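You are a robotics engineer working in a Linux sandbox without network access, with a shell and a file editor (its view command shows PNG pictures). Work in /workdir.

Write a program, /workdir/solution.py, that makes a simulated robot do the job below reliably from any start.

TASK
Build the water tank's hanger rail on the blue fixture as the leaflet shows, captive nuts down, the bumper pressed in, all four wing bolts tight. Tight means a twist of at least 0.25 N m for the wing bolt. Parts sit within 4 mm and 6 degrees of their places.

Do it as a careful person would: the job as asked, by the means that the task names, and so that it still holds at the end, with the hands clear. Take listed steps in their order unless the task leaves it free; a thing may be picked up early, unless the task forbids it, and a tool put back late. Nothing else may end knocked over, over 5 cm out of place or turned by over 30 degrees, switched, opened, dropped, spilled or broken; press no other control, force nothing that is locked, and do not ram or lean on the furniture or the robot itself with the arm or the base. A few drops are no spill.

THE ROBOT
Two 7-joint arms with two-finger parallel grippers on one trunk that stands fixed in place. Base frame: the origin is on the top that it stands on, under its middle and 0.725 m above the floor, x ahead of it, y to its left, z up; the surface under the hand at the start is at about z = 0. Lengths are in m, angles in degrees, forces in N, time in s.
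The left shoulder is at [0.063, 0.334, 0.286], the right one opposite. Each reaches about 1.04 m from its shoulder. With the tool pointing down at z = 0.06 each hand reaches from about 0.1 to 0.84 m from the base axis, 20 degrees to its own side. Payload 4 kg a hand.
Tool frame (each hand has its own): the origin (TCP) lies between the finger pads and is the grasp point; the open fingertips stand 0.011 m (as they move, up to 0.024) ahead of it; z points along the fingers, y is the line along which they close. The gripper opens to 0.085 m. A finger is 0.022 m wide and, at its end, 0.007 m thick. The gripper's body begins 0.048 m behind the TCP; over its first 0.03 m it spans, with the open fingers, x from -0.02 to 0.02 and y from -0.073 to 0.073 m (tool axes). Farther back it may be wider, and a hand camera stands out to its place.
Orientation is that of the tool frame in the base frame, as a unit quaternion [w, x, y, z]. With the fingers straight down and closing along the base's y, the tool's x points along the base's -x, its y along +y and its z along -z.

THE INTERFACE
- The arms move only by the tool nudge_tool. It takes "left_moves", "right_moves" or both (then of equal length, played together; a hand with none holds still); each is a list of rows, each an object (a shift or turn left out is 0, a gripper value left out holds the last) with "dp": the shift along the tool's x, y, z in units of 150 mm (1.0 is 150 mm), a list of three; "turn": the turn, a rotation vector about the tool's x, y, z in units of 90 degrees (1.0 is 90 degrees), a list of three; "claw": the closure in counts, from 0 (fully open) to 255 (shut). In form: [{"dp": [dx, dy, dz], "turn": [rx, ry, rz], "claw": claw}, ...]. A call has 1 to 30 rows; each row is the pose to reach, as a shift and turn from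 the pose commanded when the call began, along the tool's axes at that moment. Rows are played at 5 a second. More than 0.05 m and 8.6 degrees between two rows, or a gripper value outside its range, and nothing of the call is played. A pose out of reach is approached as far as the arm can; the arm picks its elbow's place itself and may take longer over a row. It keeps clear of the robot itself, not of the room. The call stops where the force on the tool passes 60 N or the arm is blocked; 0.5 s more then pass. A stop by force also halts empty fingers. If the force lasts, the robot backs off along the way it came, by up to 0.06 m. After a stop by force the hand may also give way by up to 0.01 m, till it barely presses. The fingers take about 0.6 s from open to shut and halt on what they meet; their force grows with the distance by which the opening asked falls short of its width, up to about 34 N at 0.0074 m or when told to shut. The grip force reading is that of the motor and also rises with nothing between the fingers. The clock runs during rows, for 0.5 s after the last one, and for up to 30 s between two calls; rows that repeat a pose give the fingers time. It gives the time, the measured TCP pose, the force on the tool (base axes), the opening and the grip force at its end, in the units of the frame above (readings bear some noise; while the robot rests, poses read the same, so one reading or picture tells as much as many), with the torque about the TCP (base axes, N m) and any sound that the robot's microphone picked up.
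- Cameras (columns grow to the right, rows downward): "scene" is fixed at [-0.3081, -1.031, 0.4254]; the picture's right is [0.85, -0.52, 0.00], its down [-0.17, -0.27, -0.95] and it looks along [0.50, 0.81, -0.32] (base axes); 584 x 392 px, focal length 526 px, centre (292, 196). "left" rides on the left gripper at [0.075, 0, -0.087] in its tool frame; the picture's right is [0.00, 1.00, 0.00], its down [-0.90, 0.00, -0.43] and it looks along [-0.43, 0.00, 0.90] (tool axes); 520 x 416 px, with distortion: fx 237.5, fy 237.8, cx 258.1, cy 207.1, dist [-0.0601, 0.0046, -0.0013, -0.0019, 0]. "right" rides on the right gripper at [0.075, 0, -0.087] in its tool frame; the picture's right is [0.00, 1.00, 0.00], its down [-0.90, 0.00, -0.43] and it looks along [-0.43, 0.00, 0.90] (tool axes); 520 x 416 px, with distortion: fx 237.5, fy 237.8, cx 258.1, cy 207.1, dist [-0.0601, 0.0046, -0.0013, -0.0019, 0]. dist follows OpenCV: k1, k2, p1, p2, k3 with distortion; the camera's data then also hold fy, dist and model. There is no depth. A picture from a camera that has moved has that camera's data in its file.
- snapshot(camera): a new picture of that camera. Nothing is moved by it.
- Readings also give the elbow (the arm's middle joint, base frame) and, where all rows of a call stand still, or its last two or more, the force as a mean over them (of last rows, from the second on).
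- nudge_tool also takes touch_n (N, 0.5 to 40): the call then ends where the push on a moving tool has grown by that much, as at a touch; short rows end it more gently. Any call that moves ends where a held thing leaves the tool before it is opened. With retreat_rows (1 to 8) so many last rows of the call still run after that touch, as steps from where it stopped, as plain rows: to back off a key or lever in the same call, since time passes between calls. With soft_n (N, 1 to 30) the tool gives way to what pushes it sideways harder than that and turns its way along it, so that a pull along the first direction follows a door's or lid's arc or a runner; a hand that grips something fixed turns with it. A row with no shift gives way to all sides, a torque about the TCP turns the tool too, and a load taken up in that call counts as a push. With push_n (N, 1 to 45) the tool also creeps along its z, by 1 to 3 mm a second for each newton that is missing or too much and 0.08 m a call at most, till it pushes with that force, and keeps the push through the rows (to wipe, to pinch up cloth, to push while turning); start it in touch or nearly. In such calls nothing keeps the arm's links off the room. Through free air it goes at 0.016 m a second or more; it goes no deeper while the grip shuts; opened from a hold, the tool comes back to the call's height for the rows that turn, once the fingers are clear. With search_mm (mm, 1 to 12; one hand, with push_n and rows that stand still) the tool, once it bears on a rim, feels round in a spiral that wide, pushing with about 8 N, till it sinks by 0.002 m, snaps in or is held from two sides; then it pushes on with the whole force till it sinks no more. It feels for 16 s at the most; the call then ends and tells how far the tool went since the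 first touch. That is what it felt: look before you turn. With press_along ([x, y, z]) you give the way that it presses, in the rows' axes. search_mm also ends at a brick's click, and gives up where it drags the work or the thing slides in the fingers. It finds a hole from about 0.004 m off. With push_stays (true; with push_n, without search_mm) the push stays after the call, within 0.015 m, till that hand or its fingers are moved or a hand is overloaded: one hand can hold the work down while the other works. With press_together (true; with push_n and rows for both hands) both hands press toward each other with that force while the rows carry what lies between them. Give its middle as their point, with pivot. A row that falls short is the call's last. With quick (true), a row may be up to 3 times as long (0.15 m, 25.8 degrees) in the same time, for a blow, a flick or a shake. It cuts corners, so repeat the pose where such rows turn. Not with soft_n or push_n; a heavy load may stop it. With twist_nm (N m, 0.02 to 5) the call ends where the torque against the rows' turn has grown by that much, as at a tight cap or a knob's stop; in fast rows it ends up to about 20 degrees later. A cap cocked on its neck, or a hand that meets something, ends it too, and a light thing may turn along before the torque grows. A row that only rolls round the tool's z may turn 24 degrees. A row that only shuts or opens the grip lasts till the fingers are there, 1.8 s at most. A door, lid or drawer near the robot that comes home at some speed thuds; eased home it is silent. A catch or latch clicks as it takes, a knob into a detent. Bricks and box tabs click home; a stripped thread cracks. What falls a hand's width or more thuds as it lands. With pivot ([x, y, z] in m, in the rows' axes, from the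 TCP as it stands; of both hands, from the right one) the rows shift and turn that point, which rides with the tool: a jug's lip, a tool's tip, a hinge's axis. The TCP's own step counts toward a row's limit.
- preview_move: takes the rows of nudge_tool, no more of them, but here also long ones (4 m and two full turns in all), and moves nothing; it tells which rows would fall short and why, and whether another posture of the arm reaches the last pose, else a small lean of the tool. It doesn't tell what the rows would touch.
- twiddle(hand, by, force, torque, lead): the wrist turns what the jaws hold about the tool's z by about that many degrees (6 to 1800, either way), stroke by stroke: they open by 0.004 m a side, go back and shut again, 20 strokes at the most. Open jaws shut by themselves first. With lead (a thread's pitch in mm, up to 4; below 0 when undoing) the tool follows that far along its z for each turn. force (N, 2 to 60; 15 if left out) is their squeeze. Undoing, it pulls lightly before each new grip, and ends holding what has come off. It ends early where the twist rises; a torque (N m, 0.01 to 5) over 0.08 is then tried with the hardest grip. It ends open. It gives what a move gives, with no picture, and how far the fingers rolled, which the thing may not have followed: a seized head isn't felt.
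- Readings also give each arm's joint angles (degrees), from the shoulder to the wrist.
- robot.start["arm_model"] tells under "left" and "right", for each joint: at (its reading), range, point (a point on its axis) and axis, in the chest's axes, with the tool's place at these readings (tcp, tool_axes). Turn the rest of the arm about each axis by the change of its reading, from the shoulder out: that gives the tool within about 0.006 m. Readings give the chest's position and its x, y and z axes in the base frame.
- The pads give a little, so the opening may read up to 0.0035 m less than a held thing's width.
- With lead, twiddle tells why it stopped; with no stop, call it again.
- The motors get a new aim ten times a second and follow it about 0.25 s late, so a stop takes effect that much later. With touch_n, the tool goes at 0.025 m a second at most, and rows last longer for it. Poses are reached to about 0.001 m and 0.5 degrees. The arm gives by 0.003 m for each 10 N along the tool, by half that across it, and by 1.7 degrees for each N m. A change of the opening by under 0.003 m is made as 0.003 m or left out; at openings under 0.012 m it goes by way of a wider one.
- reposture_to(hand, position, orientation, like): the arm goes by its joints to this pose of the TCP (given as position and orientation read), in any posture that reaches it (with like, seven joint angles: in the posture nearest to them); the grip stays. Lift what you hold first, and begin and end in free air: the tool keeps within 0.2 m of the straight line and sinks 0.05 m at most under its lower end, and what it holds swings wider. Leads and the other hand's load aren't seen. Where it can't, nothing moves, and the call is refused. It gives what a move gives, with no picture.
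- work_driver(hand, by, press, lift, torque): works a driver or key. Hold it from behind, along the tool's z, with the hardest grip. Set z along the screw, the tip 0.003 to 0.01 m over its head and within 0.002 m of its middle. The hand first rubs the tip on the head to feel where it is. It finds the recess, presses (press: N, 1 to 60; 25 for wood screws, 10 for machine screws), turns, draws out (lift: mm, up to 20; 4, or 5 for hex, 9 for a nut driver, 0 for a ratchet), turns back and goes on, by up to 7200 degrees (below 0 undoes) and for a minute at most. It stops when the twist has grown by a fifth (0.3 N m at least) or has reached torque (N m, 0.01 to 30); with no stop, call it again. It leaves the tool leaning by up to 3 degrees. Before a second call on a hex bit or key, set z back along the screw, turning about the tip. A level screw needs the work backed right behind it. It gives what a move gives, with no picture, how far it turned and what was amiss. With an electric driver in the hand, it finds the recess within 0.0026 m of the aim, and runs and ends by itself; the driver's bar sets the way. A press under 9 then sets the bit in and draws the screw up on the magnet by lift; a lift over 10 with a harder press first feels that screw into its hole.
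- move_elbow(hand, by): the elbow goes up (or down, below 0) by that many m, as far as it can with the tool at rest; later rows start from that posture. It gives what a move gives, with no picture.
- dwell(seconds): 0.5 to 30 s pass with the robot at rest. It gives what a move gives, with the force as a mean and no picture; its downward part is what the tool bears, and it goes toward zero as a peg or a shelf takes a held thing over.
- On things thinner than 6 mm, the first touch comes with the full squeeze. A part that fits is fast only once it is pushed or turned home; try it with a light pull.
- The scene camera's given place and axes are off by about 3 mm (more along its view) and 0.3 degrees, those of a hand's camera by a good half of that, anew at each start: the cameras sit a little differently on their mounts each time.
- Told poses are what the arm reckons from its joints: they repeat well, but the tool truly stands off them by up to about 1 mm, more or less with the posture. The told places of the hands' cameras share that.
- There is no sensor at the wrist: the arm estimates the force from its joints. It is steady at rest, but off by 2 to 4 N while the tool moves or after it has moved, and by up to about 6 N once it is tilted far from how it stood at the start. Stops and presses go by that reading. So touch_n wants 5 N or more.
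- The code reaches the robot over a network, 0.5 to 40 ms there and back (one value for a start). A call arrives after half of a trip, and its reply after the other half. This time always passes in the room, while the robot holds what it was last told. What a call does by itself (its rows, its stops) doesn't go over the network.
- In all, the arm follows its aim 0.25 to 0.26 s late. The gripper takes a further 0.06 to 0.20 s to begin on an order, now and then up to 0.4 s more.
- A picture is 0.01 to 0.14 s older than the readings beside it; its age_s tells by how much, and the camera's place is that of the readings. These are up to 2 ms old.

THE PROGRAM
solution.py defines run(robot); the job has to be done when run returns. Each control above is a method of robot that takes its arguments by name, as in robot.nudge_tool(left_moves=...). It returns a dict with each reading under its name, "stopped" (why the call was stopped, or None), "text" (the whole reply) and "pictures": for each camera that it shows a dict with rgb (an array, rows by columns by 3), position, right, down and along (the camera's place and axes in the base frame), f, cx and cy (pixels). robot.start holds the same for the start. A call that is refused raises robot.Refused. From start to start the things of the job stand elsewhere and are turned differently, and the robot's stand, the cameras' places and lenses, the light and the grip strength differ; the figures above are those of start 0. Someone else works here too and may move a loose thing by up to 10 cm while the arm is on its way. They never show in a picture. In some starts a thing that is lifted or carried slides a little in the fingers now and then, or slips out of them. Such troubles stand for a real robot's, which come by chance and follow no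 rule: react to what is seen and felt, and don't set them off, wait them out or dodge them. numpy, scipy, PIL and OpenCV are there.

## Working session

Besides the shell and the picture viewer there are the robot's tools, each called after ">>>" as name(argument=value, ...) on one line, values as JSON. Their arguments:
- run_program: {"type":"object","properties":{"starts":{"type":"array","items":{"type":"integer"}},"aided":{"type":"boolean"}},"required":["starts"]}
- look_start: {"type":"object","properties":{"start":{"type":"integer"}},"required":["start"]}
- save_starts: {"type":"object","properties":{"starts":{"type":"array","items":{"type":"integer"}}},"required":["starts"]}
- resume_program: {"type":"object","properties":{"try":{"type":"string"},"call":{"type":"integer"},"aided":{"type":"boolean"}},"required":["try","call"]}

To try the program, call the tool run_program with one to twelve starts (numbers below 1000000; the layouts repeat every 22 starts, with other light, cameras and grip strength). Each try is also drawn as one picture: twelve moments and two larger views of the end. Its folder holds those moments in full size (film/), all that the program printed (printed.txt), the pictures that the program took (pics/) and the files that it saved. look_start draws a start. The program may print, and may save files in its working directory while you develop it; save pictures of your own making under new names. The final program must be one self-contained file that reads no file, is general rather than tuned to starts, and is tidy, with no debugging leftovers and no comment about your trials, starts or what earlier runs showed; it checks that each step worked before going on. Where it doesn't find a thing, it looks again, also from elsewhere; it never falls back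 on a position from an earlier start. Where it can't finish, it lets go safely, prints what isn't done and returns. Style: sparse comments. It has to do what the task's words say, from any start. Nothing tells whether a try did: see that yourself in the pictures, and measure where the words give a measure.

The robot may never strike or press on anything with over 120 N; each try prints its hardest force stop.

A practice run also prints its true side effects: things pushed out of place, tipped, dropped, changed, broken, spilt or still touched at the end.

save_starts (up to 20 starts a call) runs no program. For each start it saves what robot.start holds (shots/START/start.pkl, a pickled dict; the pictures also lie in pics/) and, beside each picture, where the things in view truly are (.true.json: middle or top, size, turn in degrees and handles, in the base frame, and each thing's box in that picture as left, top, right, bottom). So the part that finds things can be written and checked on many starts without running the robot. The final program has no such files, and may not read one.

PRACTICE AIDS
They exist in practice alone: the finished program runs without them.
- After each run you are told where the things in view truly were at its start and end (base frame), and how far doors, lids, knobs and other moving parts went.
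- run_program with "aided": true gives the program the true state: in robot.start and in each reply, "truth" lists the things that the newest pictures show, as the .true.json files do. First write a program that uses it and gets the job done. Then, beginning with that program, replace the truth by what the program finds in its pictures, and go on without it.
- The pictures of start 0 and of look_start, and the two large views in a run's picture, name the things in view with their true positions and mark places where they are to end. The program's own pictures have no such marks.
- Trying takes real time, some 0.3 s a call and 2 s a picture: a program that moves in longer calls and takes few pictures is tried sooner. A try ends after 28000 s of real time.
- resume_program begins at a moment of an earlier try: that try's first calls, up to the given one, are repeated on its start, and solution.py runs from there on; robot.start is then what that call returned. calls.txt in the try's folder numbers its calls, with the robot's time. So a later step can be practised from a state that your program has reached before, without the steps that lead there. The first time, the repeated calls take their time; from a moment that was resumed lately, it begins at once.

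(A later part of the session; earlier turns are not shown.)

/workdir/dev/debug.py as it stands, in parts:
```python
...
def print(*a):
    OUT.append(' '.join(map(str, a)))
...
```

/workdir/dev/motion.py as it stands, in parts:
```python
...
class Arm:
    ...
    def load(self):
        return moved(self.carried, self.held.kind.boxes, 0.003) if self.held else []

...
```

```bash
cd /workdir; ls runs | tail -8; sed -n '/c915 /,/c1135 /p' runs/071_start221/out.txt | cut -c1-230 | head -330
```

```text
066_start223
067_start221
068_start221
069_start221
070_start221
071_start219
071_start221
071_start223
  c915 t2064 nudge r  p[209.3, 349.1, 148.4] f[0.0, -1.0, -1.0] m[0.06, 0.04, -0.03] w20.7 g0  
* [c916 p147] wings (210.3 350.9 76.1|78.1 t0.4) 0.6878 6
  c917 t2065 nudge r  p[209.2, 349.0, 148.3] f[0.0, -1.0, -2.0] m[-0.01, -0.05, -0.2] w20.7 g0  
  c918 t2066 nudge r  p[209.2, 349.1, 148.4] f[0.0, -1.0, -2.0] m[-0.01, -0.06, -0.19] w20.7 g0  
  c919 t2068 nudge r {'touch_n': 10} p[209.0, 349.2, 119.6] f[1.0, 1.0, -1.0] m[-0.18, 0.16, -0.14] w20.7 g0  
  c920 t2069 nudge r  p[209.0, 349.2, 119.5] f[1.0, 1.0, -1.0] m[-0.15, 0.13, -0.16] w13.7 g0  
  c921 t2072 nudge r {'twist_nm': 0.35} p[210.2, 349.7, 119.9] f[2.0, 3.0, -0.0] m[-0.14, 0.19, -0.14] w14.1 g1  
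  c922 t2073 nudge r  p[209.5, 349.1, 119.0] f[1.0, 0.0, -0.0] m[-0.08, 0.19, -0.11] w48.1 g0  
  c923 t2077 nudge r  p[209.3, 349.8, 119.2] f[-1.0, 0.0, 0.0] m[-0.23, -0.18, -0.25] w48.1 g0  
  c924 t2078 nudge r  p[209.3, 349.9, 119.4] f[-1.0, 0.0, 0.0] m[-0.22, -0.17, -0.25] w48.1 g0  
  c925 t2079 nudge r  p[209.3, 349.6, 118.4] f[-2.0, 1.0, -0.0] m[-0.27, -0.29, -0.23] w14.1 g0  
  c926 t2081 nudge r {'twist_nm': 0.35} p[214.0, 348.9, 119.3] f[-0.0, -1.0, -3.0] m[0.05, -0.01, -0.05] w14.1 g0 STOP stopped in row 3 (right hand): the torque grew by the amount asked 
  c927 t2082 nudge r  p[215.2, 348.5, 119.2] f[2.0, -1.0, -0.0] m[-0.07, 0.33, -0.06] w14.1 g1  
* [c927 p147] twist -0.0600 0.0141 (215.2 348.5 119.2|79.7 t178.8) (209.4 349.3 77.1|106.8 t0.0)
  c928 t2083 nudge r  p[215.2, 348.5, 119.2] f[2.0, -1.0, -0.0] m[-0.09, 0.33, -0.07] w14.1 g0  
  c929 t2086 nudge r {'twist_nm': 0.35} p[215.5, 348.1, 119.0] f[-1.0, 0.0, -1.0] m[0.02, 0.13, -0.22] w14.4 g2  
  c930 t2087 nudge r  p[215.6, 348.1, 119.0] f[0.0, -0.0, -2.0] m[0.05, 0.08, -0.28] w48.5 g0  
  c931 t2092 nudge r  p[215.5, 348.8, 119.2] f[2.0, -2.0, -2.0] m[0.1, 0.29, -0.06] w48.5 g0  
  c932 t2092 nudge r  p[209.8, 348.8, 118.1] f[1.0, 0.0, -2.0] m[-0.04, 0.26, -0.13] w48.5 g0  
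  c933 t2094 nudge r  p[209.8, 348.8, 118.0] f[-0.0, -1.0, -2.0] m[0.03, 0.11, -0.09] w14.4 g0  
  c934 t2098 nudge r {'twist_nm': 0.35} p[210.2, 349.0, 118.4] f[2.0, 2.0, -2.0] m[-0.21, 0.05, 0.04] w14.8 g1  
  c935 t2099 nudge r  p[210.2, 349.1, 118.3] f[-0.0, 0.0, -2.0] m[-0.12, -0.04, -0.01] w48.8 g0  
  c936 t2103 nudge r  p[210.0, 349.1, 117.6] f[1.0, -0.0, -1.0] m[-0.1, 0.19, -0.12] w48.8 g0  
  c937 t2104 nudge r  p[209.9, 349.2, 117.9] f[1.0, -0.0, -1.0] m[-0.09, 0.19, -0.13] w48.8 g0  
  c938 t2105 nudge r  p[209.9, 349.2, 117.8] f[1.0, -0.0, -1.0] m[-0.1, 0.17, -0.13] w13.7 g0  
  c939 t2109 nudge r {'twist_nm': 0.35} p[209.9, 349.0, 118.1] f[3.0, 1.0, 1.0] m[-0.07, 0.11, -0.11] w14.1 g1  
  c940 t2110 nudge r  p[209.6, 349.1, 117.6] f[2.0, -1.0, 0.0] m[0.05, 0.31, -0.19] w48.1 g0  
  c941 t2115 nudge r  p[209.8, 349.0, 116.8] f[0.0, 0.0, -2.0] m[-0.23, 0.03, -0.19] w48.1 g0  
  c942 t2116 nudge r  p[209.8, 349.1, 117.0] f[0.0, 0.0, -1.0] m[-0.23, 0.02, -0.19] w48.1 g0  
  c943 t2117 nudge r  p[209.8, 349.2, 116.7] f[-0.0, 0.0, -1.0] m[-0.21, -0.04, -0.15] w14.1 g0  
  c944 t2121 nudge r {'twist_nm': 0.35} p[209.9, 349.5, 116.9] f[2.0, -2.0, 0.0] m[0.23, 0.02, -0.23] w14.4 g2  
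  c945 t2122 nudge r  p[209.8, 349.1, 116.4] f[2.0, -1.0, -3.0] m[0.05, 0.24, -0.13] w48.5 g0  
  c946 t2126 nudge r  p[210.2, 349.1, 116.6] f[-0.0, 1.0, -2.0] m[-0.1, -0.04, -0.21] w48.5 g0  
  c947 t2127 nudge r  p[210.3, 349.2, 115.6] f[0.0, 1.0, -2.0] m[-0.08, 0.01, -0.17] w48.5 g0  
  c948 t2128 nudge r  p[210.3, 349.2, 115.6] f[0.0, 1.0, -2.0] m[-0.14, 0.08, -0.2] w14.4 g0  
  c949 t2133 nudge r {'twist_nm': 0.35} p[210.1, 349.6, 116.1] f[0.0, 2.0, -0.0] m[-0.18, -0.02, -0.19] w14.8 g2  
  c950 t2134 nudge r  p[210.0, 349.6, 116.0] f[-0.0, 1.0, 0.0] m[-0.2, 0.0, -0.22] w48.8 g0  
  c951 t2138 nudge r  p[209.5, 349.0, 115.6] f[0.0, -2.0, -2.0] m[0.16, 0.14, -0.16] w48.8 g0  
  c952 t2139 nudge r  p[209.7, 349.0, 114.5] f[-0.0, -2.0, -1.0] m[0.2, -0.01, -0.18] w48.8 g0  
  c953 t2140 nudge r  p[209.7, 348.8, 115.0] f[-0.0, -1.0, -2.0] m[0.1, -0.03, -0.13] w13.7 g0  
  c954 t2144 nudge r {'twist_nm': 0.35} p[209.9, 349.3, 115.0] f[1.0, -1.0, -2.0] m[-0.09, 0.06, -0.15] w14.1 g1  
  c955 t2146 nudge r  p[209.8, 349.2, 115.0] f[1.0, -1.0, -2.0] m[-0.1, 0.07, -0.18] w48.1 g0  
  c956 t2150 nudge r  p[209.3, 349.0, 114.8] f[-1.0, 1.0, -1.0] m[-0.13, -0.11, -0.16] w48.1 g0  
  c957 t2151 nudge r  p[209.2, 349.0, 114.9] f[-1.0, 1.0, -1.0] m[-0.13, -0.1, -0.15] w48.1 g0  
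  c958 t2152 nudge r  p[209.6, 349.0, 113.9] f[-1.0, -0.0, -0.0] m[0.05, -0.13, -0.16] w14.1 g0  
  c959 t2156 nudge r {'twist_nm': 0.35} p[210.0, 349.0, 114.8] f[2.0, 2.0, -2.0] m[0.01, 0.03, -0.18] w14.4 g2  
  c960 t2157 nudge r  p[209.8, 349.0, 113.9] f[1.0, 1.0, -0.0] m[-0.13, 0.1, -0.13] w48.5 g0  
  c961 t2162 nudge r  p[209.9, 348.9, 113.6] f[0.0, -3.0, 0.0] m[0.42, 0.09, -0.16] w48.5 g0  
  c962 t2162 nudge r  p[209.8, 348.9, 113.8] f[0.0, -2.0, -0.0] m[0.35, 0.08, -0.16] w48.5 g0  
  c963 t2164 nudge r  p[209.8, 348.9, 113.9] f[1.0, -2.0, -0.0] m[0.31, 0.15, -0.14] w14.4 g0  
  c964 t2168 nudge r {'twist_nm': 0.35} p[210.0, 349.3, 113.9] f[-0.0, 0.0, -0.0] m[-0.03, -0.19, -0.02] w14.8 g1  
  c965 t2169 nudge r  p[209.8, 349.1, 113.7] f[-0.0, -0.0, -0.0] m[-0.04, -0.17, -0.05] w48.5 g0  
  c966 t2173 nudge r  p[209.6, 349.3, 113.5] f[2.0, -0.0, -3.0] m[-0.08, 0.42, -0.16] w48.5 g0  
  c967 t2174 nudge r  p[209.5, 349.3, 112.4] f[2.0, -1.0, -2.0] m[0.0, 0.27, -0.16] w48.5 g0  
  c968 t2175 nudge r  p[209.7, 349.3, 112.4] f[2.0, -0.0, -2.0] m[0.01, 0.19, -0.1] w14.1 g1  
  c969 t2179 nudge r {'twist_nm': 0.35} p[209.9, 349.4, 112.9] f[0.0, 1.0, 1.0] m[-0.15, -0.02, -0.12] w14.1 g1  
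  c970 t2180 nudge r  p[209.9, 349.4, 112.8] f[-0.0, 0.0, 0.0] m[-0.17, -0.02, -0.15] w48.1 g0  
  c971 t2185 nudge r  p[209.9, 349.0, 112.4] f[1.0, 1.0, -2.0] m[-0.22, 0.2, -0.15] w48.1 g0  
  c972 t2186 nudge r  p[209.8, 349.1, 112.7] f[1.0, 1.0, -2.0] m[-0.22, 0.19, -0.14] w48.1 g0  
  c973 t2186 nudge r  p[210.0, 349.3, 111.6] f[1.0, 1.0, -1.0] m[-0.09, 0.14, -0.11] w14.4 g1  
  c974 t2191 nudge r {'twist_nm': 0.35} p[209.9, 349.7, 111.8] f[0.0, -0.0, -1.0] m[0.03, 0.05, -0.08] w14.4 g2  
  c975 t2192 nudge r  p[209.5, 348.7, 112.1] f[1.0, -1.0, -0.0] m[0.1, 0.16, -0.14] w48.5 g0  
  c976 t2196 nudge r  p[209.9, 348.5, 111.7] f[3.0, 0.0, -2.0] m[-0.09, 0.44, -0.13] w48.5 g0  
  c977 t2197 nudge r  p[209.9, 348.5, 111.8] f[3.0, 0.0, -2.0] m[-0.09, 0.45, -0.13] w48.5 g0  
  c978 t2198 nudge r  p[210.1, 348.9, 112.2] f[3.0, 1.0, -0.0] m[-0.27, 0.29, -0.16] w14.4 g1  
  c979 t2206 nudge r {'twist_nm': 0.35} p[210.1, 349.4, 111.0] f[-1.0, 1.0, -2.0] m[-0.13, -0.15, -0.07] w14.8 g1  
  c980 t2207 nudge r  p[210.1, 349.3, 111.8] f[-1.0, 1.0, -2.0] m[-0.19, -0.05, -0.15] w48.5 g0  
  c981 t2212 nudge r  p[210.1, 348.7, 110.8] f[1.0, -0.0, -2.0] m[-0.12, 0.14, -0.11] w48.5 g0  
  c982 t2213 nudge r  p[210.0, 348.8, 111.0] f[1.0, -0.0, -2.0] m[-0.11, 0.15, -0.12] w48.5 g0  
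  c983 t2214 nudge r  p[210.3, 349.1, 111.0] f[1.0, 0.0, -1.0] m[0.07, 0.11, -0.11] w14.4 g3  
  c984 t2216 nudge r {'twist_nm': 0.35} p[210.2, 349.3, 111.4] f[0.0, -0.0, 0.0] m[0.01, 0.06, 0.36] w14.4 g40 STOP stopped in row 6 (right hand): the torque grew by the amount asked 
  c985 t2217 nudge r  p[210.5, 348.8, 111.8] f[-1.0, -2.0, 0.0] m[-0.03, 0.08, 0.07] w15.6 g5 STOP stopped in row 3 (right hand): the held thing left the tool 
* [c985 p147] twist 0.0700 0.0156 (210.5 348.8 111.8|89.1 t179.6) (209.4 349.3 68.8|116.5 t0.0)
  c986 t2218 nudge r  p[210.4, 349.0, 111.8] f[1.0, 1.0, -1.0] m[-0.09, 0.11, 0.57] w14.8 g42  
  c987 t2219 nudge r {'twist_nm': 0.35} p[210.5, 349.1, 112.3] f[0.0, -1.0, 1.0] m[-0.11, -0.06, 0.56] w19.9 g22 STOP stopped in row 3 (right hand): the held thing left the tool 
  c988 t2220 nudge r  p[210.5, 349.0, 112.3] f[1.0, 2.0, -2.0] m[-0.3, 0.11, 0.64] w18.1 g23  
* [c988 p147] twist 0.6400 0.0181 (210.5 349.0 112.3|71.6 t179.4) (209.4 349.3 68.8|96.9 t0.0)
  c989 t2221 nudge r  p[210.6, 348.9, 112.3] f[-0.0, 0.0, -2.0] m[-0.18, -0.06, -0.2] w27.9 g0  
  c990 t2222 nudge r  p[209.9, 348.9, 141.6] f[0.0, -1.0, -3.0] m[0.14, 0.17, -0.22] w27.9 g0  
* checkpoint 990
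  c991 t2223 nudge r  p[210.0, 348.9, 141.7] f[0.0, -1.0, -3.0] m[0.13, 0.16, -0.21] w19.9 g0  
  c992 t2226 repos r  p[518.6, 205.8, 312.9] f[-1.0, -0.0, -2.0] m[0.14, -0.28, 0.03] w19.9 g0  
  c993 t2228 repos r  p[209.5, 79.6, 149.5] f[2.0, -1.0, -1.0] m[0.03, 0.26, -0.18] w19.9 g0  
  c994 t2229 nudge r  p[209.8, 80.0, 149.6] f[1.0, 0.0, -3.0] m[-0.08, 0.28, -0.11] w19.9 g0  
  c995 t2230 nudge r  p[209.7, 80.2, 148.3] f[1.0, 0.0, -2.0] m[-0.19, 0.15, -0.13] w19.9 g0  
  c997 t2232 nudge r  p[209.5, 80.6, 148.6] f[-0.0, -1.0, -1.0] m[-0.1, -0.09, -0.08] w19.9 g0  
  c998 t2233 nudge r  p[209.3, 80.6, 148.7] f[-0.0, -1.0, -1.0] m[-0.1, -0.09, -0.08] w19.9 g0  
* [c999 p149] wings (210.6 80.0 76.1|167.8 t0.3) 0.7192 6
  c1000 t2235 nudge r  p[209.6, 80.4, 147.9] f[-0.0, -0.0, -1.0] m[0.1, -0.05, -0.23] w19.9 g0  
  c1001 t2236 nudge r  p[209.7, 80.4, 148.1] f[-0.0, -0.0, -1.0] m[0.1, -0.05, -0.23] w19.9 g0  
  c1002 t2237 nudge r {'touch_n': 10} p[209.1, 80.0, 119.4] f[1.0, -1.0, 0.0] m[0.15, 0.12, -0.13] w19.9 g0  
  c1003 t2238 nudge r  p[209.1, 80.0, 119.5] f[1.0, -1.0, 0.0] m[0.13, 0.11, -0.14] w14.1 g0  
  c1004 t2242 nudge r {'twist_nm': 0.35} p[208.9, 80.3, 119.2] f[-1.0, -2.0, -2.0] m[0.2, -0.03, -0.06] w14.4 g0  
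  c1005 t2243 nudge r  p[209.7, 79.8, 119.3] f[-1.0, 0.0, -0.0] m[-0.01, -0.14, -0.2] w48.5 g0  
  c1006 t2246 nudge r  p[209.2, 80.6, 119.1] f[0.0, -0.0, -1.0] m[-0.12, 0.02, -0.11] w48.5 g0  
  c1007 t2247 nudge r  p[209.2, 80.5, 119.2] f[0.0, -0.0, -1.0] m[-0.11, 0.02, -0.11] w48.5 g0  
  c1008 t2248 nudge r  p[209.2, 80.5, 119.2] f[0.0, -0.0, -1.0] m[-0.12, 0.02, -0.11] w14.4 g0  
  c1009 t2252 nudge r {'twist_nm': 0.35} p[209.7, 80.8, 119.2] f[0.0, 1.0, -1.0] m[-0.1, 0.07, -0.14] w14.8 g2  
  c1010 t2253 nudge r  p[209.7, 80.7, 119.1] f[-1.0, -0.0, -2.0] m[-0.02, -0.05, -0.15] w47.7 g0  
  c1011 t2256 nudge r  p[209.5, 80.0, 118.6] f[-0.0, 2.0, -1.0] m[-0.42, 0.0, -0.17] w47.7 g0  
  c1012 t2257 nudge r  p[209.7, 80.1, 118.7] f[-0.0, 1.0, -1.0] m[-0.33, 0.0, -0.1] w47.7 g0  
  c1013 t2258 nudge r  p[209.7, 79.9, 117.5] f[-1.0, 0.0, -2.0] m[-0.18, -0.13, -0.09] w13.7 g0  
  c1014 t2262 nudge r {'twist_nm': 0.35} p[209.3, 80.5, 118.3] f[-1.0, -0.0, -1.0] m[-0.03, 0.05, -0.11] w13.7 g0  
  c1015 t2263 nudge r  p[209.4, 80.5, 118.2] f[-0.0, -0.0, -1.0] m[-0.03, 0.04, -0.12] w47.7 g0  
  c1016 t2266 nudge r  p[210.0, 80.6, 118.2] f[-0.0, 1.0, -1.0] m[-0.13, 0.07, -0.18] w47.7 g0  
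  c1017 t2267 nudge r  p[209.9, 80.5, 117.0] f[-1.0, 0.0, -0.0] m[-0.09, -0.03, -0.14] w47.7 g0  
  c1018 t2268 nudge r  p[209.9, 80.5, 116.9] f[-1.0, 0.0, -0.0] m[-0.09, -0.03, -0.13] w13.7 g0  
  c1019 t2271 nudge r {'twist_nm': 0.35} p[209.7, 80.3, 117.7] f[2.0, -2.0, 0.0] m[-0.01, 0.37, -0.21] w14.1 g0  
  c1020 t2272 nudge r  p[209.7, 80.3, 117.6] f[2.0, -1.0, -0.0] m[0.0, 0.36, -0.21] w48.1 g0  
  c1021 t2276 nudge r  p[209.6, 80.3, 117.1] f[-0.0, -2.0, -1.0] m[0.25, 0.07, -0.19] w48.1 g0  
  c1022 t2276 nudge r  p[210.0, 80.5, 117.2] f[1.0, -1.0, -0.0] m[0.0, 0.14, -0.19] w48.1 g0  
  c1023 t2278 nudge r  p[209.4, 79.9, 116.8] f[-1.0, 1.0, -1.0] m[-0.33, -0.12, -0.19] w14.1 g0  
  c1024 t2281 nudge r {'twist_nm': 0.35} p[209.3, 80.4, 116.8] f[1.0, -1.0, -2.0] m[-0.19, 0.21, -0.17] w14.1 g0  
  c1025 t2282 nudge r  p[209.3, 80.3, 116.7] f[1.0, -0.0, -2.0] m[-0.18, 0.21, -0.18] w48.1 g0  
  c1026 t2286 nudge r  p[209.6, 80.7, 116.6] f[0.0, -0.0, -1.0] m[-0.14, 0.11, -0.11] w48.1 g0  
  c1027 t2287 nudge r  p[209.5, 80.7, 115.8] f[1.0, -1.0, -2.0] m[-0.05, 0.21, -0.2] w48.1 g0  
  c1028 t2288 nudge r  p[209.4, 80.7, 115.5] f[1.0, -0.0, -2.0] m[-0.1, 0.23, -0.19] w14.1 g0  
  c1029 t2291 nudge r {'twist_nm': 0.35} p[209.3, 80.3, 116.0] f[1.0, 0.0, -3.0] m[-0.11, 0.11, -0.21] w14.1 g0  
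  c1030 t2292 nudge r  p[209.3, 80.4, 116.0] f[0.0, 0.0, -3.0] m[-0.13, 0.11, -0.21] w48.1 g0  
  c1031 t2296 nudge r  p[209.5, 80.2, 116.0] f[1.0, -1.0, -1.0] m[-0.02, 0.11, -0.05] w48.1 g0  
  c1032 t2296 nudge r  p[209.9, 80.4, 115.0] f[1.0, -1.0, -2.0] m[-0.02, 0.16, -0.09] w48.1 g0  
  c1033 t2298 nudge r  p[209.9, 80.4, 115.0] f[1.0, -1.0, -2.0] m[-0.01, 0.15, -0.08] w14.1 g0  
  c1034 t2301 nudge r {'twist_nm': 0.35} p[209.6, 80.1, 115.2] f[1.0, 0.0, -2.0] m[-0.21, 0.16, -0.2] w14.1 g0  
  c1035 t2302 nudge r  p[209.7, 80.0, 115.1] f[1.0, 1.0, -2.0] m[-0.23, 0.28, -0.2] w48.1 g0  
  c1036 t2305 nudge r  p[210.2, 80.1, 115.5] f[0.0, -0.0, -2.0] m[-0.11, 0.04, -0.16] w48.1 g0  
  c1037 t2306 nudge r  p[209.5, 80.1, 114.1] f[1.0, -0.0, -1.0] m[-0.1, 0.12, -0.14] w48.1 g0  
  c1038 t2307 nudge r  p[209.6, 80.1, 114.1] f[1.0, 0.0, -2.0] m[-0.14, 0.2, -0.12] w14.1 g0  
  c1039 t2310 nudge r {'twist_nm': 0.35} p[209.2, 80.5, 114.6] f[0.0, -2.0, -1.0] m[-0.01, -0.04, -0.07] w14.1 g0  
  c1040 t2312 nudge r  p[209.2, 80.5, 114.5] f[0.0, -1.0, -1.0] m[0.0, -0.04, -0.08] w48.1 g0  
  c1041 t2315 nudge r  p[209.6, 80.1, 114.1] f[1.0, -0.0, 0.0] m[-0.08, 0.15, -0.12] w48.1 g0  
  c1042 t2316 nudge r  p[209.7, 80.1, 114.2] f[1.0, -0.0, 0.0] m[-0.09, 0.15, -0.11] w48.1 g0  
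  c1043 t2317 nudge r  p[209.7, 80.2, 113.2] f[1.0, -1.0, -0.0] m[0.01, 0.18, -0.15] w14.1 g0  
  c1044 t2320 nudge r {'twist_nm': 0.35} p[209.0, 80.4, 114.0] f[0.0, -2.0, -3.0] m[0.26, 0.05, -0.11] w14.1 g1  
  c1045 t2321 nudge r  p[209.0, 80.3, 113.9] f[0.0, -2.0, -3.0] m[0.27, 0.05, -0.12] w48.1 g0  
  c1046 t2325 nudge r  p[210.1, 80.3, 114.3] f[1.0, -1.0, 0.0] m[0.02, 0.04, -0.16] w48.1 g0  
  c1047 t2326 nudge r  p[209.9, 80.3, 113.1] f[1.0, -0.0, -1.0] m[0.07, 0.11, -0.1] w48.1 g0  
  c1048 t2327 nudge r  p[209.9, 80.3, 113.0] f[1.0, -1.0, -1.0] m[0.07, 0.11, -0.1] w14.1 g0  
  c1049 t2330 nudge r {'twist_nm': 0.35} p[209.4, 80.8, 113.5] f[-2.0, 1.0, 1.0] m[0.08, -0.22, -0.17] w14.1 g1  
  c1050 t2331 nudge r  p[209.4, 80.6, 112.4] f[-1.0, 1.0, -0.0] m[0.06, -0.04, -0.15] w48.1 g0  
  c1051 t2334 nudge r  p[210.2, 80.6, 112.8] f[-1.0, -1.0, 0.0] m[-0.08, -0.11, -0.15] w48.1 g0  
  c1052 t2335 nudge r  p[209.4, 79.7, 111.9] f[-0.0, -0.0, -0.0] m[-0.07, -0.12, -0.16] w48.1 g0  
  c1053 t2336 nudge r  p[209.3, 79.8, 111.8] f[-0.0, -1.0, -0.0] m[-0.07, -0.09, -0.15] w14.4 g0  
  c1054 t2340 nudge r {'twist_nm': 0.35} p[209.5, 81.1, 112.4] f[-1.0, -0.0, -1.0] m[0.02, -0.07, -0.08] w14.1 g0  
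  c1055 t2341 nudge r  p[210.2, 80.4, 112.3] f[-1.0, 0.0, -1.0] m[-0.04, -0.06, -0.06] w48.1 g0  
  c1056 t2344 nudge r  p[209.8, 80.2, 112.4] f[0.0, -1.0, -1.0] m[0.04, 0.17, -0.09] w48.1 g0  
  c1057 t2345 nudge r  p[209.6, 80.1, 111.2] f[0.0, -1.0, -1.0] m[0.08, 0.03, -0.13] w48.1 g0  
  c1058 t2346 nudge r  p[209.6, 80.1, 111.3] f[0.0, -1.0, -0.0] m[0.1, 0.02, -0.11] w14.4 g1  
  c1059 t2352 nudge r {'twist_nm': 0.35} p[210.0, 79.8, 110.9] f[1.0, 0.0, -1.0] m[-0.1, 0.24, -0.13] w14.4 g0 STOP stopped in row 25 (right hand): the torque grew by the amount asked 
  c1060 t2353 nudge r  p[210.0, 79.5, 110.7] f[1.0, -0.0, -1.0] m[-0.09, 0.16, 0.26] w15.6 g19  
* [c1060 p149] twist 0.2600 0.0156 (210.0 79.5 110.7|0.9 t179.8) (209.6 80.3 68.9|27.2 t0.0)
  c1061 t2354 nudge r  p[209.9, 79.6, 110.7] f[0.0, -0.0, -1.0] m[-0.03, -0.01, 0.44] w15.6 g19  
* [c1061 p149] twist 0.4400 0.0156 (209.9 79.6 110.7|-3.9 t179.8) (209.6 80.3 68.9|27.2 t0.0)
  c1062 t2355 nudge r  p[210.0, 79.6, 110.7] f[0.0, -1.0, 0.0] m[-0.06, -0.06, 0.54] w15.6 g20  
* [c1062 p149] twist 0.5400 0.0156 (210.0 79.6 110.7|-8.7 t179.7) (209.6 80.3 68.9|27.2 t0.0)
  c1063 t2356 nudge r  p[209.9, 79.6, 110.6] f[1.0, 0.0, -1.0] m[-0.08, 0.19, -0.21] w25.6 g0  
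  c1064 t2357 nudge r  p[210.3, 80.2, 142.5] f[1.0, 0.0, 1.0] m[-0.12, 0.18, -0.13] w25.6 g0  
* checkpoint 1064
  c1065 t2358 nudge r  p[210.3, 80.2, 142.5] f[1.0, 0.0, 1.0] m[-0.13, 0.18, -0.13] w0.0 g35  
  c1066 t2361 repos r  p[209.0, 214.9, 180.7] f[1.0, -0.0, -2.0] m[0.0, 0.11, -0.19] w0.0 g34  
  c1067 t2362 nudge r  p[209.0, 214.8, 104.6] f[1.0, -1.0, -3.0] m[-0.07, 0.11, -0.21] w0.0 g34  
  c1068 t2364 nudge r {'touch_n': 8} p[209.3, 214.8, 96.3] f[0.0, 0.0, 1.0] m[-0.33, 0.15, -0.12] w0.0 g34 STOP stopped in row 7 (right hand): the force on the tool changed by as much as was asked 
  c1069 t2367 nudge r {'push_n': 20} p[209.5, 215.1, 96.0] f[-2.0, -7.0, 20.0] m[-0.44, 0.28, -0.09] w0.0 g33  
* [c1069 p149] proud 0.0074
  c1070 t2368 nudge r  p[209.4, 215.4, 129.2] f[1.0, -1.0, -2.0] m[0.06, 0.1, -0.22] w0.0 g34  
* checkpoint 1070
  c1071 t2370 nudge r  p[209.5, 215.4, 129.2] f[1.0, -1.0, -2.0] m[0.07, 0.1, -0.22] w65.9 g0  
  c1072 t2371 nudge r  p[209.2, 214.8, 134.9] f[1.0, -2.0, -2.0] m[0.08, 0.17, -0.09] w65.9 g0  
  c1073 t2379 repos r  p[209.5, 215.1, 147.9] f[1.0, -0.0, 0.0] m[-0.02, 0.23, -0.08] w65.9 g0  
  c1074 t2380 nudge r  p[209.1, 214.9, 99.8] f[2.0, -1.0, -0.0] m[0.21, 0.28, -0.12] w65.9 g0  
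  c1076 t2381 nudge r  p[209.5, 215.2, 81.8] f[2.0, 2.0, -2.0] m[-0.33, 0.36, -0.22] w65.9 g0  
  c1077 t2383 nudge r {'touch_n': 10} p[209.0, 214.9, 60.0] f[1.0, 0.0, -1.0] m[-0.17, 0.21, -0.13] w65.9 g0  
  c1078 t2384 nudge r  p[208.9, 214.9, 60.2] f[1.0, 1.0, -1.0] m[-0.16, 0.16, -0.13] w50.0 g43  
  c1079 t2390 nudge r {'push_n': 15} p[209.6, 215.4, 56.2] f[-0.0, -6.0, 14.0] m[-0.41, 0.38, -0.13] w50.0 g42  
  c1080 t2392 nudge r  p[209.6, 215.2, 56.0] f[1.0, -1.0, -1.0] m[-0.07, 0.23, -0.07] w66.3 g0  
  c1081 t2393 nudge r  p[209.2, 214.7, 92.2] f[-1.0, -1.0, -1.0] m[0.03, -0.12, -0.21] w66.3 g0  
* checkpoint 1081
  c1082 t2394 nudge r  p[209.7, 214.6, 92.0] f[-0.0, -0.0, -1.0] m[-0.13, -0.16, -0.15] w19.9 g0  
  c1083 t2395 nudge r  p[208.7, 215.0, 142.8] f[3.0, 1.0, -1.0] m[-0.16, 0.46, -0.14] w19.9 g0  
  c1084 t2402 repos r  p[209.8, 259.3, 149.1] f[-2.0, 0.0, -0.0] m[-0.09, -0.17, -0.2] w19.9 g0  
  c1085 t2403 nudge r  p[209.8, 259.3, 149.2] f[0.0, -0.0, -0.0] m[-0.02, 0.09, -0.19] w19.9 g0  
  c1086 t2404 nudge r  p[209.9, 259.2, 139.8] f[1.0, 0.0, -2.0] m[-0.18, 0.19, -0.1] w19.9 g0  
  c1088 t2406 nudge r  p[209.2, 259.8, 139.0] f[1.0, 0.0, -0.0] m[-0.16, 0.15, -0.17] w19.9 g0  
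  c1089 t2407 nudge r  p[209.7, 259.6, 139.3] f[1.0, 0.0, -0.0] m[-0.12, 0.15, -0.17] w19.9 g0  
* [c1090 p152] wings (211.9 258.2 64.5|106.1 t0.4) 0.6286 12
  c1091 t2410 nudge r  p[209.6, 259.6, 140.1] f[0.0, -1.0, -1.0] m[-0.05, 0.17, -0.31] w19.9 g0  
  c1092 t2411 nudge r  p[209.7, 259.5, 139.9] f[0.0, -1.0, -1.0] m[-0.05, 0.17, -0.31] w19.9 g0  
  c1093 t2412 nudge r {'touch_n': 10} p[209.6, 260.5, 120.5] f[1.0, 0.0, -1.0] m[-0.07, 0.2, 0.0] w19.9 g0 STOP stopped in row 7 (right hand): the force on the tool changed by as much as was asked 
  c1094 t2413 nudge r  p[209.5, 260.4, 121.8] f[2.0, 0.0, -1.0] m[-0.16, 0.31, -0.03] w30.0 g0  
  c1095 t2414 nudge r  p[209.5, 260.0, 141.4] f[1.0, -0.0, -0.0] m[-0.05, 0.08, -0.11] w30.0 g0  
* [c1095 p152] TROUBLE the right hand fell short: stopped in row 7 (right hand): the force on the tool changed by as much as was asked; the commanded pose now lies on the row's line, as far along as the tool got
Trying again: the right hand fell short: stopped in row 7 (right hand): the force on the tool changed by as much as was asked; the commanded pose now lies on the row's line, as far along as the tool got
* checkpoint 1095
  c1096 t2415 nudge r  p[209.3, 259.9, 140.6] f[1.0, -0.0, -1.0] m[0.01, 0.14, -0.04] w65.9 g0  
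  c1097 t2423 repos r  p[209.5, 215.3, 147.5] f[-1.0, 0.0, -2.0] m[-0.12, -0.05, -0.32] w65.9 g0  
  c1098 t2424 nudge r  p[209.3, 215.2, 100.2] f[-1.0, -1.0, -1.0] m[-0.06, 0.0, -0.21] w65.9 g0  
  c1100 t2425 nudge r  p[209.5, 215.3, 81.9] f[0.0, -0.0, -1.0] m[-0.1, 0.17, -0.06] w65.9 g0  
  c1101 t2427 nudge r {'touch_n': 10} p[209.5, 214.5, 60.5] f[2.0, -1.0, -1.0] m[0.05, 0.27, -0.22] w65.9 g0  
  c1102 t2429 nudge r  p[209.6, 214.6, 60.7] f[2.0, -1.0, -1.0] m[0.04, 0.29, -0.2] w50.0 g43  
  c1103 t2434 nudge r {'push_n': 15} p[209.6, 215.4, 57.6] f[-1.0, -6.0, 14.0] m[-0.14, 0.09, -0.02] w50.0 g42  
  c1104 t2436 nudge r  p[209.6, 215.4, 57.5] f[1.0, 1.0, 0.0] m[-0.22, 0.11, -0.08] w66.9 g0  
  c1105 t2437 nudge r  p[208.9, 215.2, 93.5] f[-0.0, 1.0, 1.0] m[-0.39, -0.11, -0.11] w66.9 g0  
* checkpoint 1105
  c1106 t2438 nudge r  p[208.9, 215.2, 93.2] f[-0.0, 1.0, 1.0] m[-0.39, -0.11, -0.11] w20.3 g0  
  c1107 t2440 nudge r  p[209.6, 215.1, 142.9] f[0.0, -1.0, -2.0] m[-0.04, 0.06, -0.18] w20.3 g0  
  c1108 t2446 repos r  p[209.4, 259.6, 149.0] f[-1.0, -1.0, -3.0] m[0.07, -0.04, -0.21] w20.3 g0  
  c1109 t2447 nudge r  p[209.4, 259.5, 148.8] f[-2.0, -1.0, -3.0] m[0.09, -0.15, -0.14] w20.3 g0  
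  c1110 t2448 nudge r  p[209.5, 259.3, 139.6] f[1.0, -0.0, -2.0] m[-0.14, 0.04, -0.05] w20.3 g0  
  c1112 t2450 nudge r  p[209.5, 259.3, 139.2] f[1.0, -1.0, 1.0] m[-0.03, 0.13, -0.15] w20.3 g0  
  c1113 t2451 nudge r  p[209.6, 259.4, 140.0] f[1.0, -1.0, 2.0] m[0.03, 0.19, -0.15] w20.3 g0  
* [c1114 p155] wings (208.8 262.0 73.3|72.3 t0.3) 0.6599 12
  c1115 t2453 nudge r  p[209.6, 259.4, 139.5] f[-0.0, -1.0, -1.0] m[0.04, 0.0, -0.19] w20.3 g0  
  c1116 t2454 nudge r  p[209.3, 259.6, 144.1] f[1.0, -0.0, 1.0] m[-0.06, 0.23, -0.16] w20.3 g0  
  c1117 t2456 nudge r {'touch_n': 10} p[209.6, 259.4, 114.3] f[0.0, 0.0, -2.0] m[-0.18, 0.02, -0.02] w20.3 g0  
  c1118 t2457 nudge r  p[209.1, 259.4, 115.8] f[-1.0, 0.0, -2.0] m[-0.05, 0.15, 0.03] w4.4 g39  
  c1119 t2458 nudge r  p[209.2, 259.4, 115.9] f[0.0, 1.0, -7.0] m[-0.01, 0.14, -0.02] w4.4 g40  
  c1120 t2460 nudge r {'touch_n': 7} p[209.2, 259.5, 115.8] f[0.0, -1.0, -2.0] m[-0.07, 0.15, -0.03] w4.4 g39 STOP stopped in row 5 (right hand): the force on the tool changed by as much as was asked 
* [c1120 p155] wiggle 0.0000 0.0000 0.0000
  c1121 t2461 nudge r  p[209.3, 259.4, 115.8] f[-2.0, 0.0, -6.0] m[0.0, 0.15, -0.05] w4.4 g40  
  c1122 t2462 nudge r {'touch_n': 7} p[209.3, 259.4, 115.8] f[-2.0, 1.0, -2.0] m[-0.06, 0.2, -0.05] w4.4 g40 STOP stopped in row 5 (right hand): the force on the tool changed by as much as was asked 
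* [c1122 p155] wiggle 0.0015 0.0000 0.0000
  c1123 t2463 nudge r  p[209.3, 259.5, 115.8] f[-3.0, -2.0, -4.0] m[0.12, 0.16, -0.09] w4.4 g39  
  c1124 t2465 nudge r {'touch_n': 7} p[209.3, 259.6, 115.8] f[-2.0, -3.0, -2.0] m[0.04, 0.15, -0.08] w4.4 g40 STOP stopped in row 4 (right hand): the force on the tool changed by as much as was asked 
* [c1124 p155] wiggle 0.0008 0.0013 0.0000
  c1125 t2466 nudge r  p[209.2, 259.6, 115.8] f[-3.0, -6.0, -4.0] m[-0.18, 0.17, 0.01] w4.4 g40  
  c1126 t2467 nudge r {'touch_n': 7} p[209.3, 259.6, 115.8] f[-2.0, -3.0, -3.0] m[-0.08, 0.12, -0.13] w4.4 g40 STOP stopped in row 4 (right hand): the force on the tool changed by as much as was asked 
* [c1126 p155] wiggle -0.0007 0.0013 0.0000
  c1127 t2468 nudge r  p[209.3, 259.6, 115.8] f[-1.0, -5.0, -4.0] m[-0.32, 0.14, -0.14] w4.4 g39  
  c1128 t2470 nudge r {'touch_n': 7} p[209.2, 259.7, 115.8] f[-1.0, -4.0, -2.0] m[-0.14, 0.1, -0.15] w4.4 g39 STOP stopped in row 4 (right hand): the force on the tool changed by as much as was asked 
* [c1128 p155] wiggle -0.0015 0.0000 0.0000
  c1129 t2471 nudge r  p[209.0, 259.6, 115.8] f[2.0, -2.0, -6.0] m[-0.42, 0.1, -0.12] w4.4 g40  
  c1130 t2472 nudge r {'touch_n': 7} p[209.0, 259.6, 115.8] f[1.0, -3.0, -2.0] m[-0.21, 0.05, -0.13] w4.4 g39 STOP stopped in row 5 (right hand): the force on the tool changed by as much as was asked 
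* [c1130 p155] wiggle -0.0008 -0.0013 0.0000
  c1131 t2473 nudge r  p[209.1, 259.5, 115.8] f[2.0, 2.0, -6.0] m[-0.19, -0.01, -0.12] w4.4 g39  
  c1132 t2475 nudge r {'touch_n': 7} p[209.0, 259.5, 115.8] f[2.0, 2.0, -3.0] m[-0.19, 0.04, -0.08] w4.4 g40 STOP stopped in row 5 (right hand): the force on the tool changed by as much as was asked 
* [c1132 p155] wiggle 0.0008 -0.0013 0.0000
  c1133 t2476 nudge r  p[209.1, 258.9, 116.1] f[1.0, 7.0, -7.0] m[-0.06, 0.14, -0.12] w4.4 g40  
  c1134 t2478 nudge r {'touch_n': 7} p[209.2, 259.0, 116.1] f[1.0, 2.0, -3.0] m[-0.19, 0.14, -0.12] w4.4 g39 STOP stopped in row 5 (right hand): the force on the tool changed by as much as was asked 
* [c1134 p155] wiggle 0.0021 -0.0021 -0.0003
  c1135 t2479 nudge r  p[209.4, 258.8, 116.0] f[2.0, 8.0, -7.0] m[0.22, 0.13, -0.11] w4.4 g40  
```

```bash
cd /workdir; cat dev/tt.py dev/x2.py dev/pm.py; python3 - <<'E'
import pickle, numpy as np
T = pickle.load(open('runs/071_start221/truths.pkl','rb'))
print(T[-1][1][0].keys())
for c in (916, 999, 1075, 1090, 1114):
    k = min(range(len(T)), key=lambda i: abs(T[i][0]-c))
    print('---', T[k][0])
    for t in sorted(T[k][1], key=lambda t:(t['name'].split()[0], t['centre'][1])):
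        if abs(t['centre'][0]-0.21)<0.05 and 0<t['centre'][1]<0.42: print('  ', t['name'], np.round(np.array(t['centre'])*1000,1), t.get('yaw'), t.get('tilt'))
E
```

```text
"""changes of the true state from call to call: tt.py RUN [mm] [deg]"""
import pickle,sys,numpy as np
T=pickle.load(open('/workdir/runs/%s/truths.pkl'%sys.argv[1],'rb'))
mm=float(sys.argv[2]) if len(sys.argv)>2 else 1.5; dg=float(sys.argv[3]) if len(sys.argv)>3 else 3
print(len(T),'truths')
prev=None
for c,t in T:
    if prev:
        ch=[]
        for p in prev:
            cs=[x for x in t if x['name']==p['name']]
            if not cs: continue
            x=min(cs,key=lambda x:np.linalg.norm(np.array(x['centre'])-p['centre']))
            d=(np.array(x['centre'])-p['centre'])*1000; dy=(x['yaw']-p['yaw']+180)%360-180
            if np.linalg.norm(d)<40 and (np.abs(d).max()>mm or dg<abs(dy) and not('bolt' in x['name'] and abs(dy)>30) or abs(x['tilt']-p['tilt'])>1):
                ch.append('%s@%.0f(%.0f %.0f %.0f|%.0f t%d)'%(p['name'].split()[-1][:4],p['centre'][1]*1000,*d,dy,x['tilt']))
        if ch: print('c%d'%c,' '.join(ch))
    prev=t
RESUME=('062_start163',1002)
import sys, glob
from PIL import Image, ImageDraw
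run, a, b = sys.argv[1], int(sys.argv[2]), int(sys.argv[3])
w = int(sys.argv[4]) if len(sys.argv) > 4 else 390
pics = [p for p in sorted(glob.glob(f'/workdir/runs/{run}/pics/*.png'), key=lambda p: int(p.split('/')[-1].split('_')[0])) if a <= int(p.split('/')[-1].split('_')[0]) <= b]
n = 1560 // w; h = w * 4 // 5
out = Image.new('RGB', (n * w, h * -(-len(pics) // n)))
for k, p in enumerate(pics):
    im = Image.open(p).convert('RGB').resize((w, h)); ImageDraw.Draw(im).text((4, 4), p.split('/')[-1][:-4], fill='red'); out.paste(im, (w * (k % n), h * (k // n)))
out.save('/tmp/a.png'); print(len(pics))
dict_keys(['name', 'centre', 'size', 'yaw', 'tilt', 'foot_top_z'])
--- 916
   channel rail [210. 214.  40.] -90.0 0
   flanged bush [209.  80.  60.] -107.0 0
   flanged bush [210. 169.  60.] -136.0 0
   flanged bush [210. 260.  60.] -110.0 0
   flanged bush [211. 350.  60.] -167.0 0
   rubber pad [210. 124.  53.] 90.0 0
   rubber bumper [210. 214.  54.] -33.0 0
   rubber pad [211. 305.  53.] 90.0 0
   strap bracket [209. 125.  74.] -90.0 0
   strap bracket [211. 305.  74.] 90.0 0
   welded anchor plate [209.  80.  37.] 87.0 0
   welded anchor plate [210. 260.  37.] 88.0 0
   wing bolt [209.  80.  73.] 165.0 0
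   wing bolt [210. 170.  64.] 159.0 0
   wing bolt [210. 260.  64.] -110.0 0
   wing bolt [211. 351.  73.] 79.0 0
--- 999
   channel rail [209. 215.  48.] -90.0 1
   flanged bush [211.  80.  69.] -98.0 1
   flanged bush [208. 170.  69.] -135.0 1
   flanged bush [209. 260.  69.] -108.0 1
   flanged bush [211. 350.  69.] 101.0 1
   rubber pad [210. 125.  61.] 91.0 1
   rubber bumper [209. 215.  62.] -33.0 1
   rubber pad [210. 306.  61.] 89.0 1
   strap bracket [211. 125.  82.] -88.0 1
   strap bracket [211. 305.  82.] 88.0 1
   welded anchor plate [211.  80.  37.] 90.0 0
   welded anchor plate [208. 260.  46.] 88.0 1
   wing bolt [211.  80.  73.] 168.0 0
   wing bolt [208. 170.  72.] 162.0 1
   wing bolt [209. 260.  72.] -109.0 1
   wing bolt [210. 350.  72.] 103.0 1
--- 1075
   channel rail [209. 215.  48.] -90.0 1
   flanged bush [211.  80.  69.] 67.0 1
   flanged bush [209. 170.  69.] -135.0 1
   flanged bush [209. 260.  69.] -108.0 1
   flanged bush [211. 350.  69.] 101.0 1
   rubber pad [210. 125.  61.] 91.0 1
   rubber bumper [209. 215.  62.] -33.0 1
   rubber pad [210. 306.  61.] 89.0 1
   strap bracket [211. 125.  82.] -89.0 1
   strap bracket [211. 305.  82.] 88.0 1
   welded anchor plate [209.  80.  46.] 87.0 1
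   welded anchor plate [208. 260.  46.] 88.0 1
   wing bolt [210.  80.  72.] -162.0 1
   wing bolt [208. 170.  72.] 162.0 1
   wing bolt [209. 260.  72.] -109.0 1
   wing bolt [210. 350.  72.] 103.0 1
--- 1090
   channel rail [210. 215.  47.] -90.0 2
   flanged bush [211.  81.  71.] 67.0 2
   flanged bush [209. 170.  69.] -135.0 2
   flanged bush [209. 260.  66.] -108.0 2
   flanged bush [211. 350.  63.] 102.0 2
   rubber pad [211. 125.  63.] 91.0 2
   rubber bumper [210. 215.  61.] -33.0 2
   rubber pad [210. 306.  57.] 89.0 2
   strap bracket [211. 126.  84.] -88.0 2
   strap bracket [211. 306.  78.] 88.0 2
   welded anchor plate [210.  80.  48.] 87.0 2
   welded anchor plate [209. 260.  43.] 88.0 2
   wing bolt [211.  80.  75.] -162.0 2
   wing bolt [209. 170.  72.] 162.0 2
   wing bolt [209. 261.  70.] -110.0 2
   wing bolt [210. 350.  67.] 103.0 2
--- 1114
   channel rail [210. 215.  47.] -90.0 2
   flanged bush [211.  81.  72.] 67.0 2
   flanged bush [209. 170.  69.] -134.0 2
   flanged bush [208. 260.  65.] -108.0 2
   flanged bush [210. 350.  62.] 102.0 2
   rubber pad [211. 125.  63.] 91.0 2
   rubber bumper [210. 215.  61.] -33.0 2
   rubber pad [210. 306.  56.] 89.0 2
   strap bracket [211. 126.  84.] -88.0 2
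   strap bracket [210. 306.  77.] 89.0 2
   welded anchor plate [211.  80.  49.] 87.0 2
   welded anchor plate [209. 260.  42.] 88.0 2
   wing bolt [211.  81.  76.] -162.0 2
   wing bolt [208. 170.  72.] 162.0 2
   wing bolt [209. 261.  69.] -107.0 2
   wing bolt [209. 350.  65.] 103.0 2
```

```bash
cd /workdir; grep -n "wiggle" runs/*/out.txt | awk -F: '{print $1}' | uniq -c; grep -h "wiggle" runs/*/out.txt | awk '$NF>0.003' | head; grep -c "proud" runs/0[5-7]*/out.txt | head -40; grep "proud" runs/0[5-7]*/out.txt | awk '$NF>0.001'
```

```text
     11 runs/053_start121/out.txt
     75 runs/071_start221/out.txt
* [c787 p1] wiggle -0.0030 0.0000 0.0078
runs/050_start121/out.txt:0
runs/051_start121/out.txt:1
runs/052_start132/out.txt:1
runs/052_start133/out.txt:1
runs/052_start134/out.txt:1
runs/052_start138/out.txt:1
runs/053_start121/out.txt:1
runs/054_start145/out.txt:1
runs/054_start147/out.txt:1
runs/054_start149/out.txt:1
runs/054_start150/out.txt:1
runs/054_start153/out.txt:1
runs/059_start206/out.txt:1
runs/060_start206/out.txt:0
runs/061_start206/out.txt:0
runs/062_start158/out.txt:1
runs/062_start163/out.txt:1
runs/062_start170/out.txt:1
runs/062_start208/out.txt:1
runs/062_start211/out.txt:1
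runs/062_start213/out.txt:1
runs/063_start163/out.txt:2
runs/065_start171/out.txt:0
runs/065_start218/out.txt:0
runs/067_start221/out.txt:0
runs/068_start221/out.txt:0
runs/069_start221/out.txt:0
runs/070_start221/out.txt:0
runs/071_start219/out.txt:1
runs/071_start221/out.txt:1
runs/071_start223/out.txt:1
runs/062_start163/out.txt:* [c1008 p134] proud 0.0070
runs/063_start163/out.txt:* [c1008 p-1] proud 0.0072
runs/071_start221/out.txt:* [c1069 p149] proud 0.0074
```

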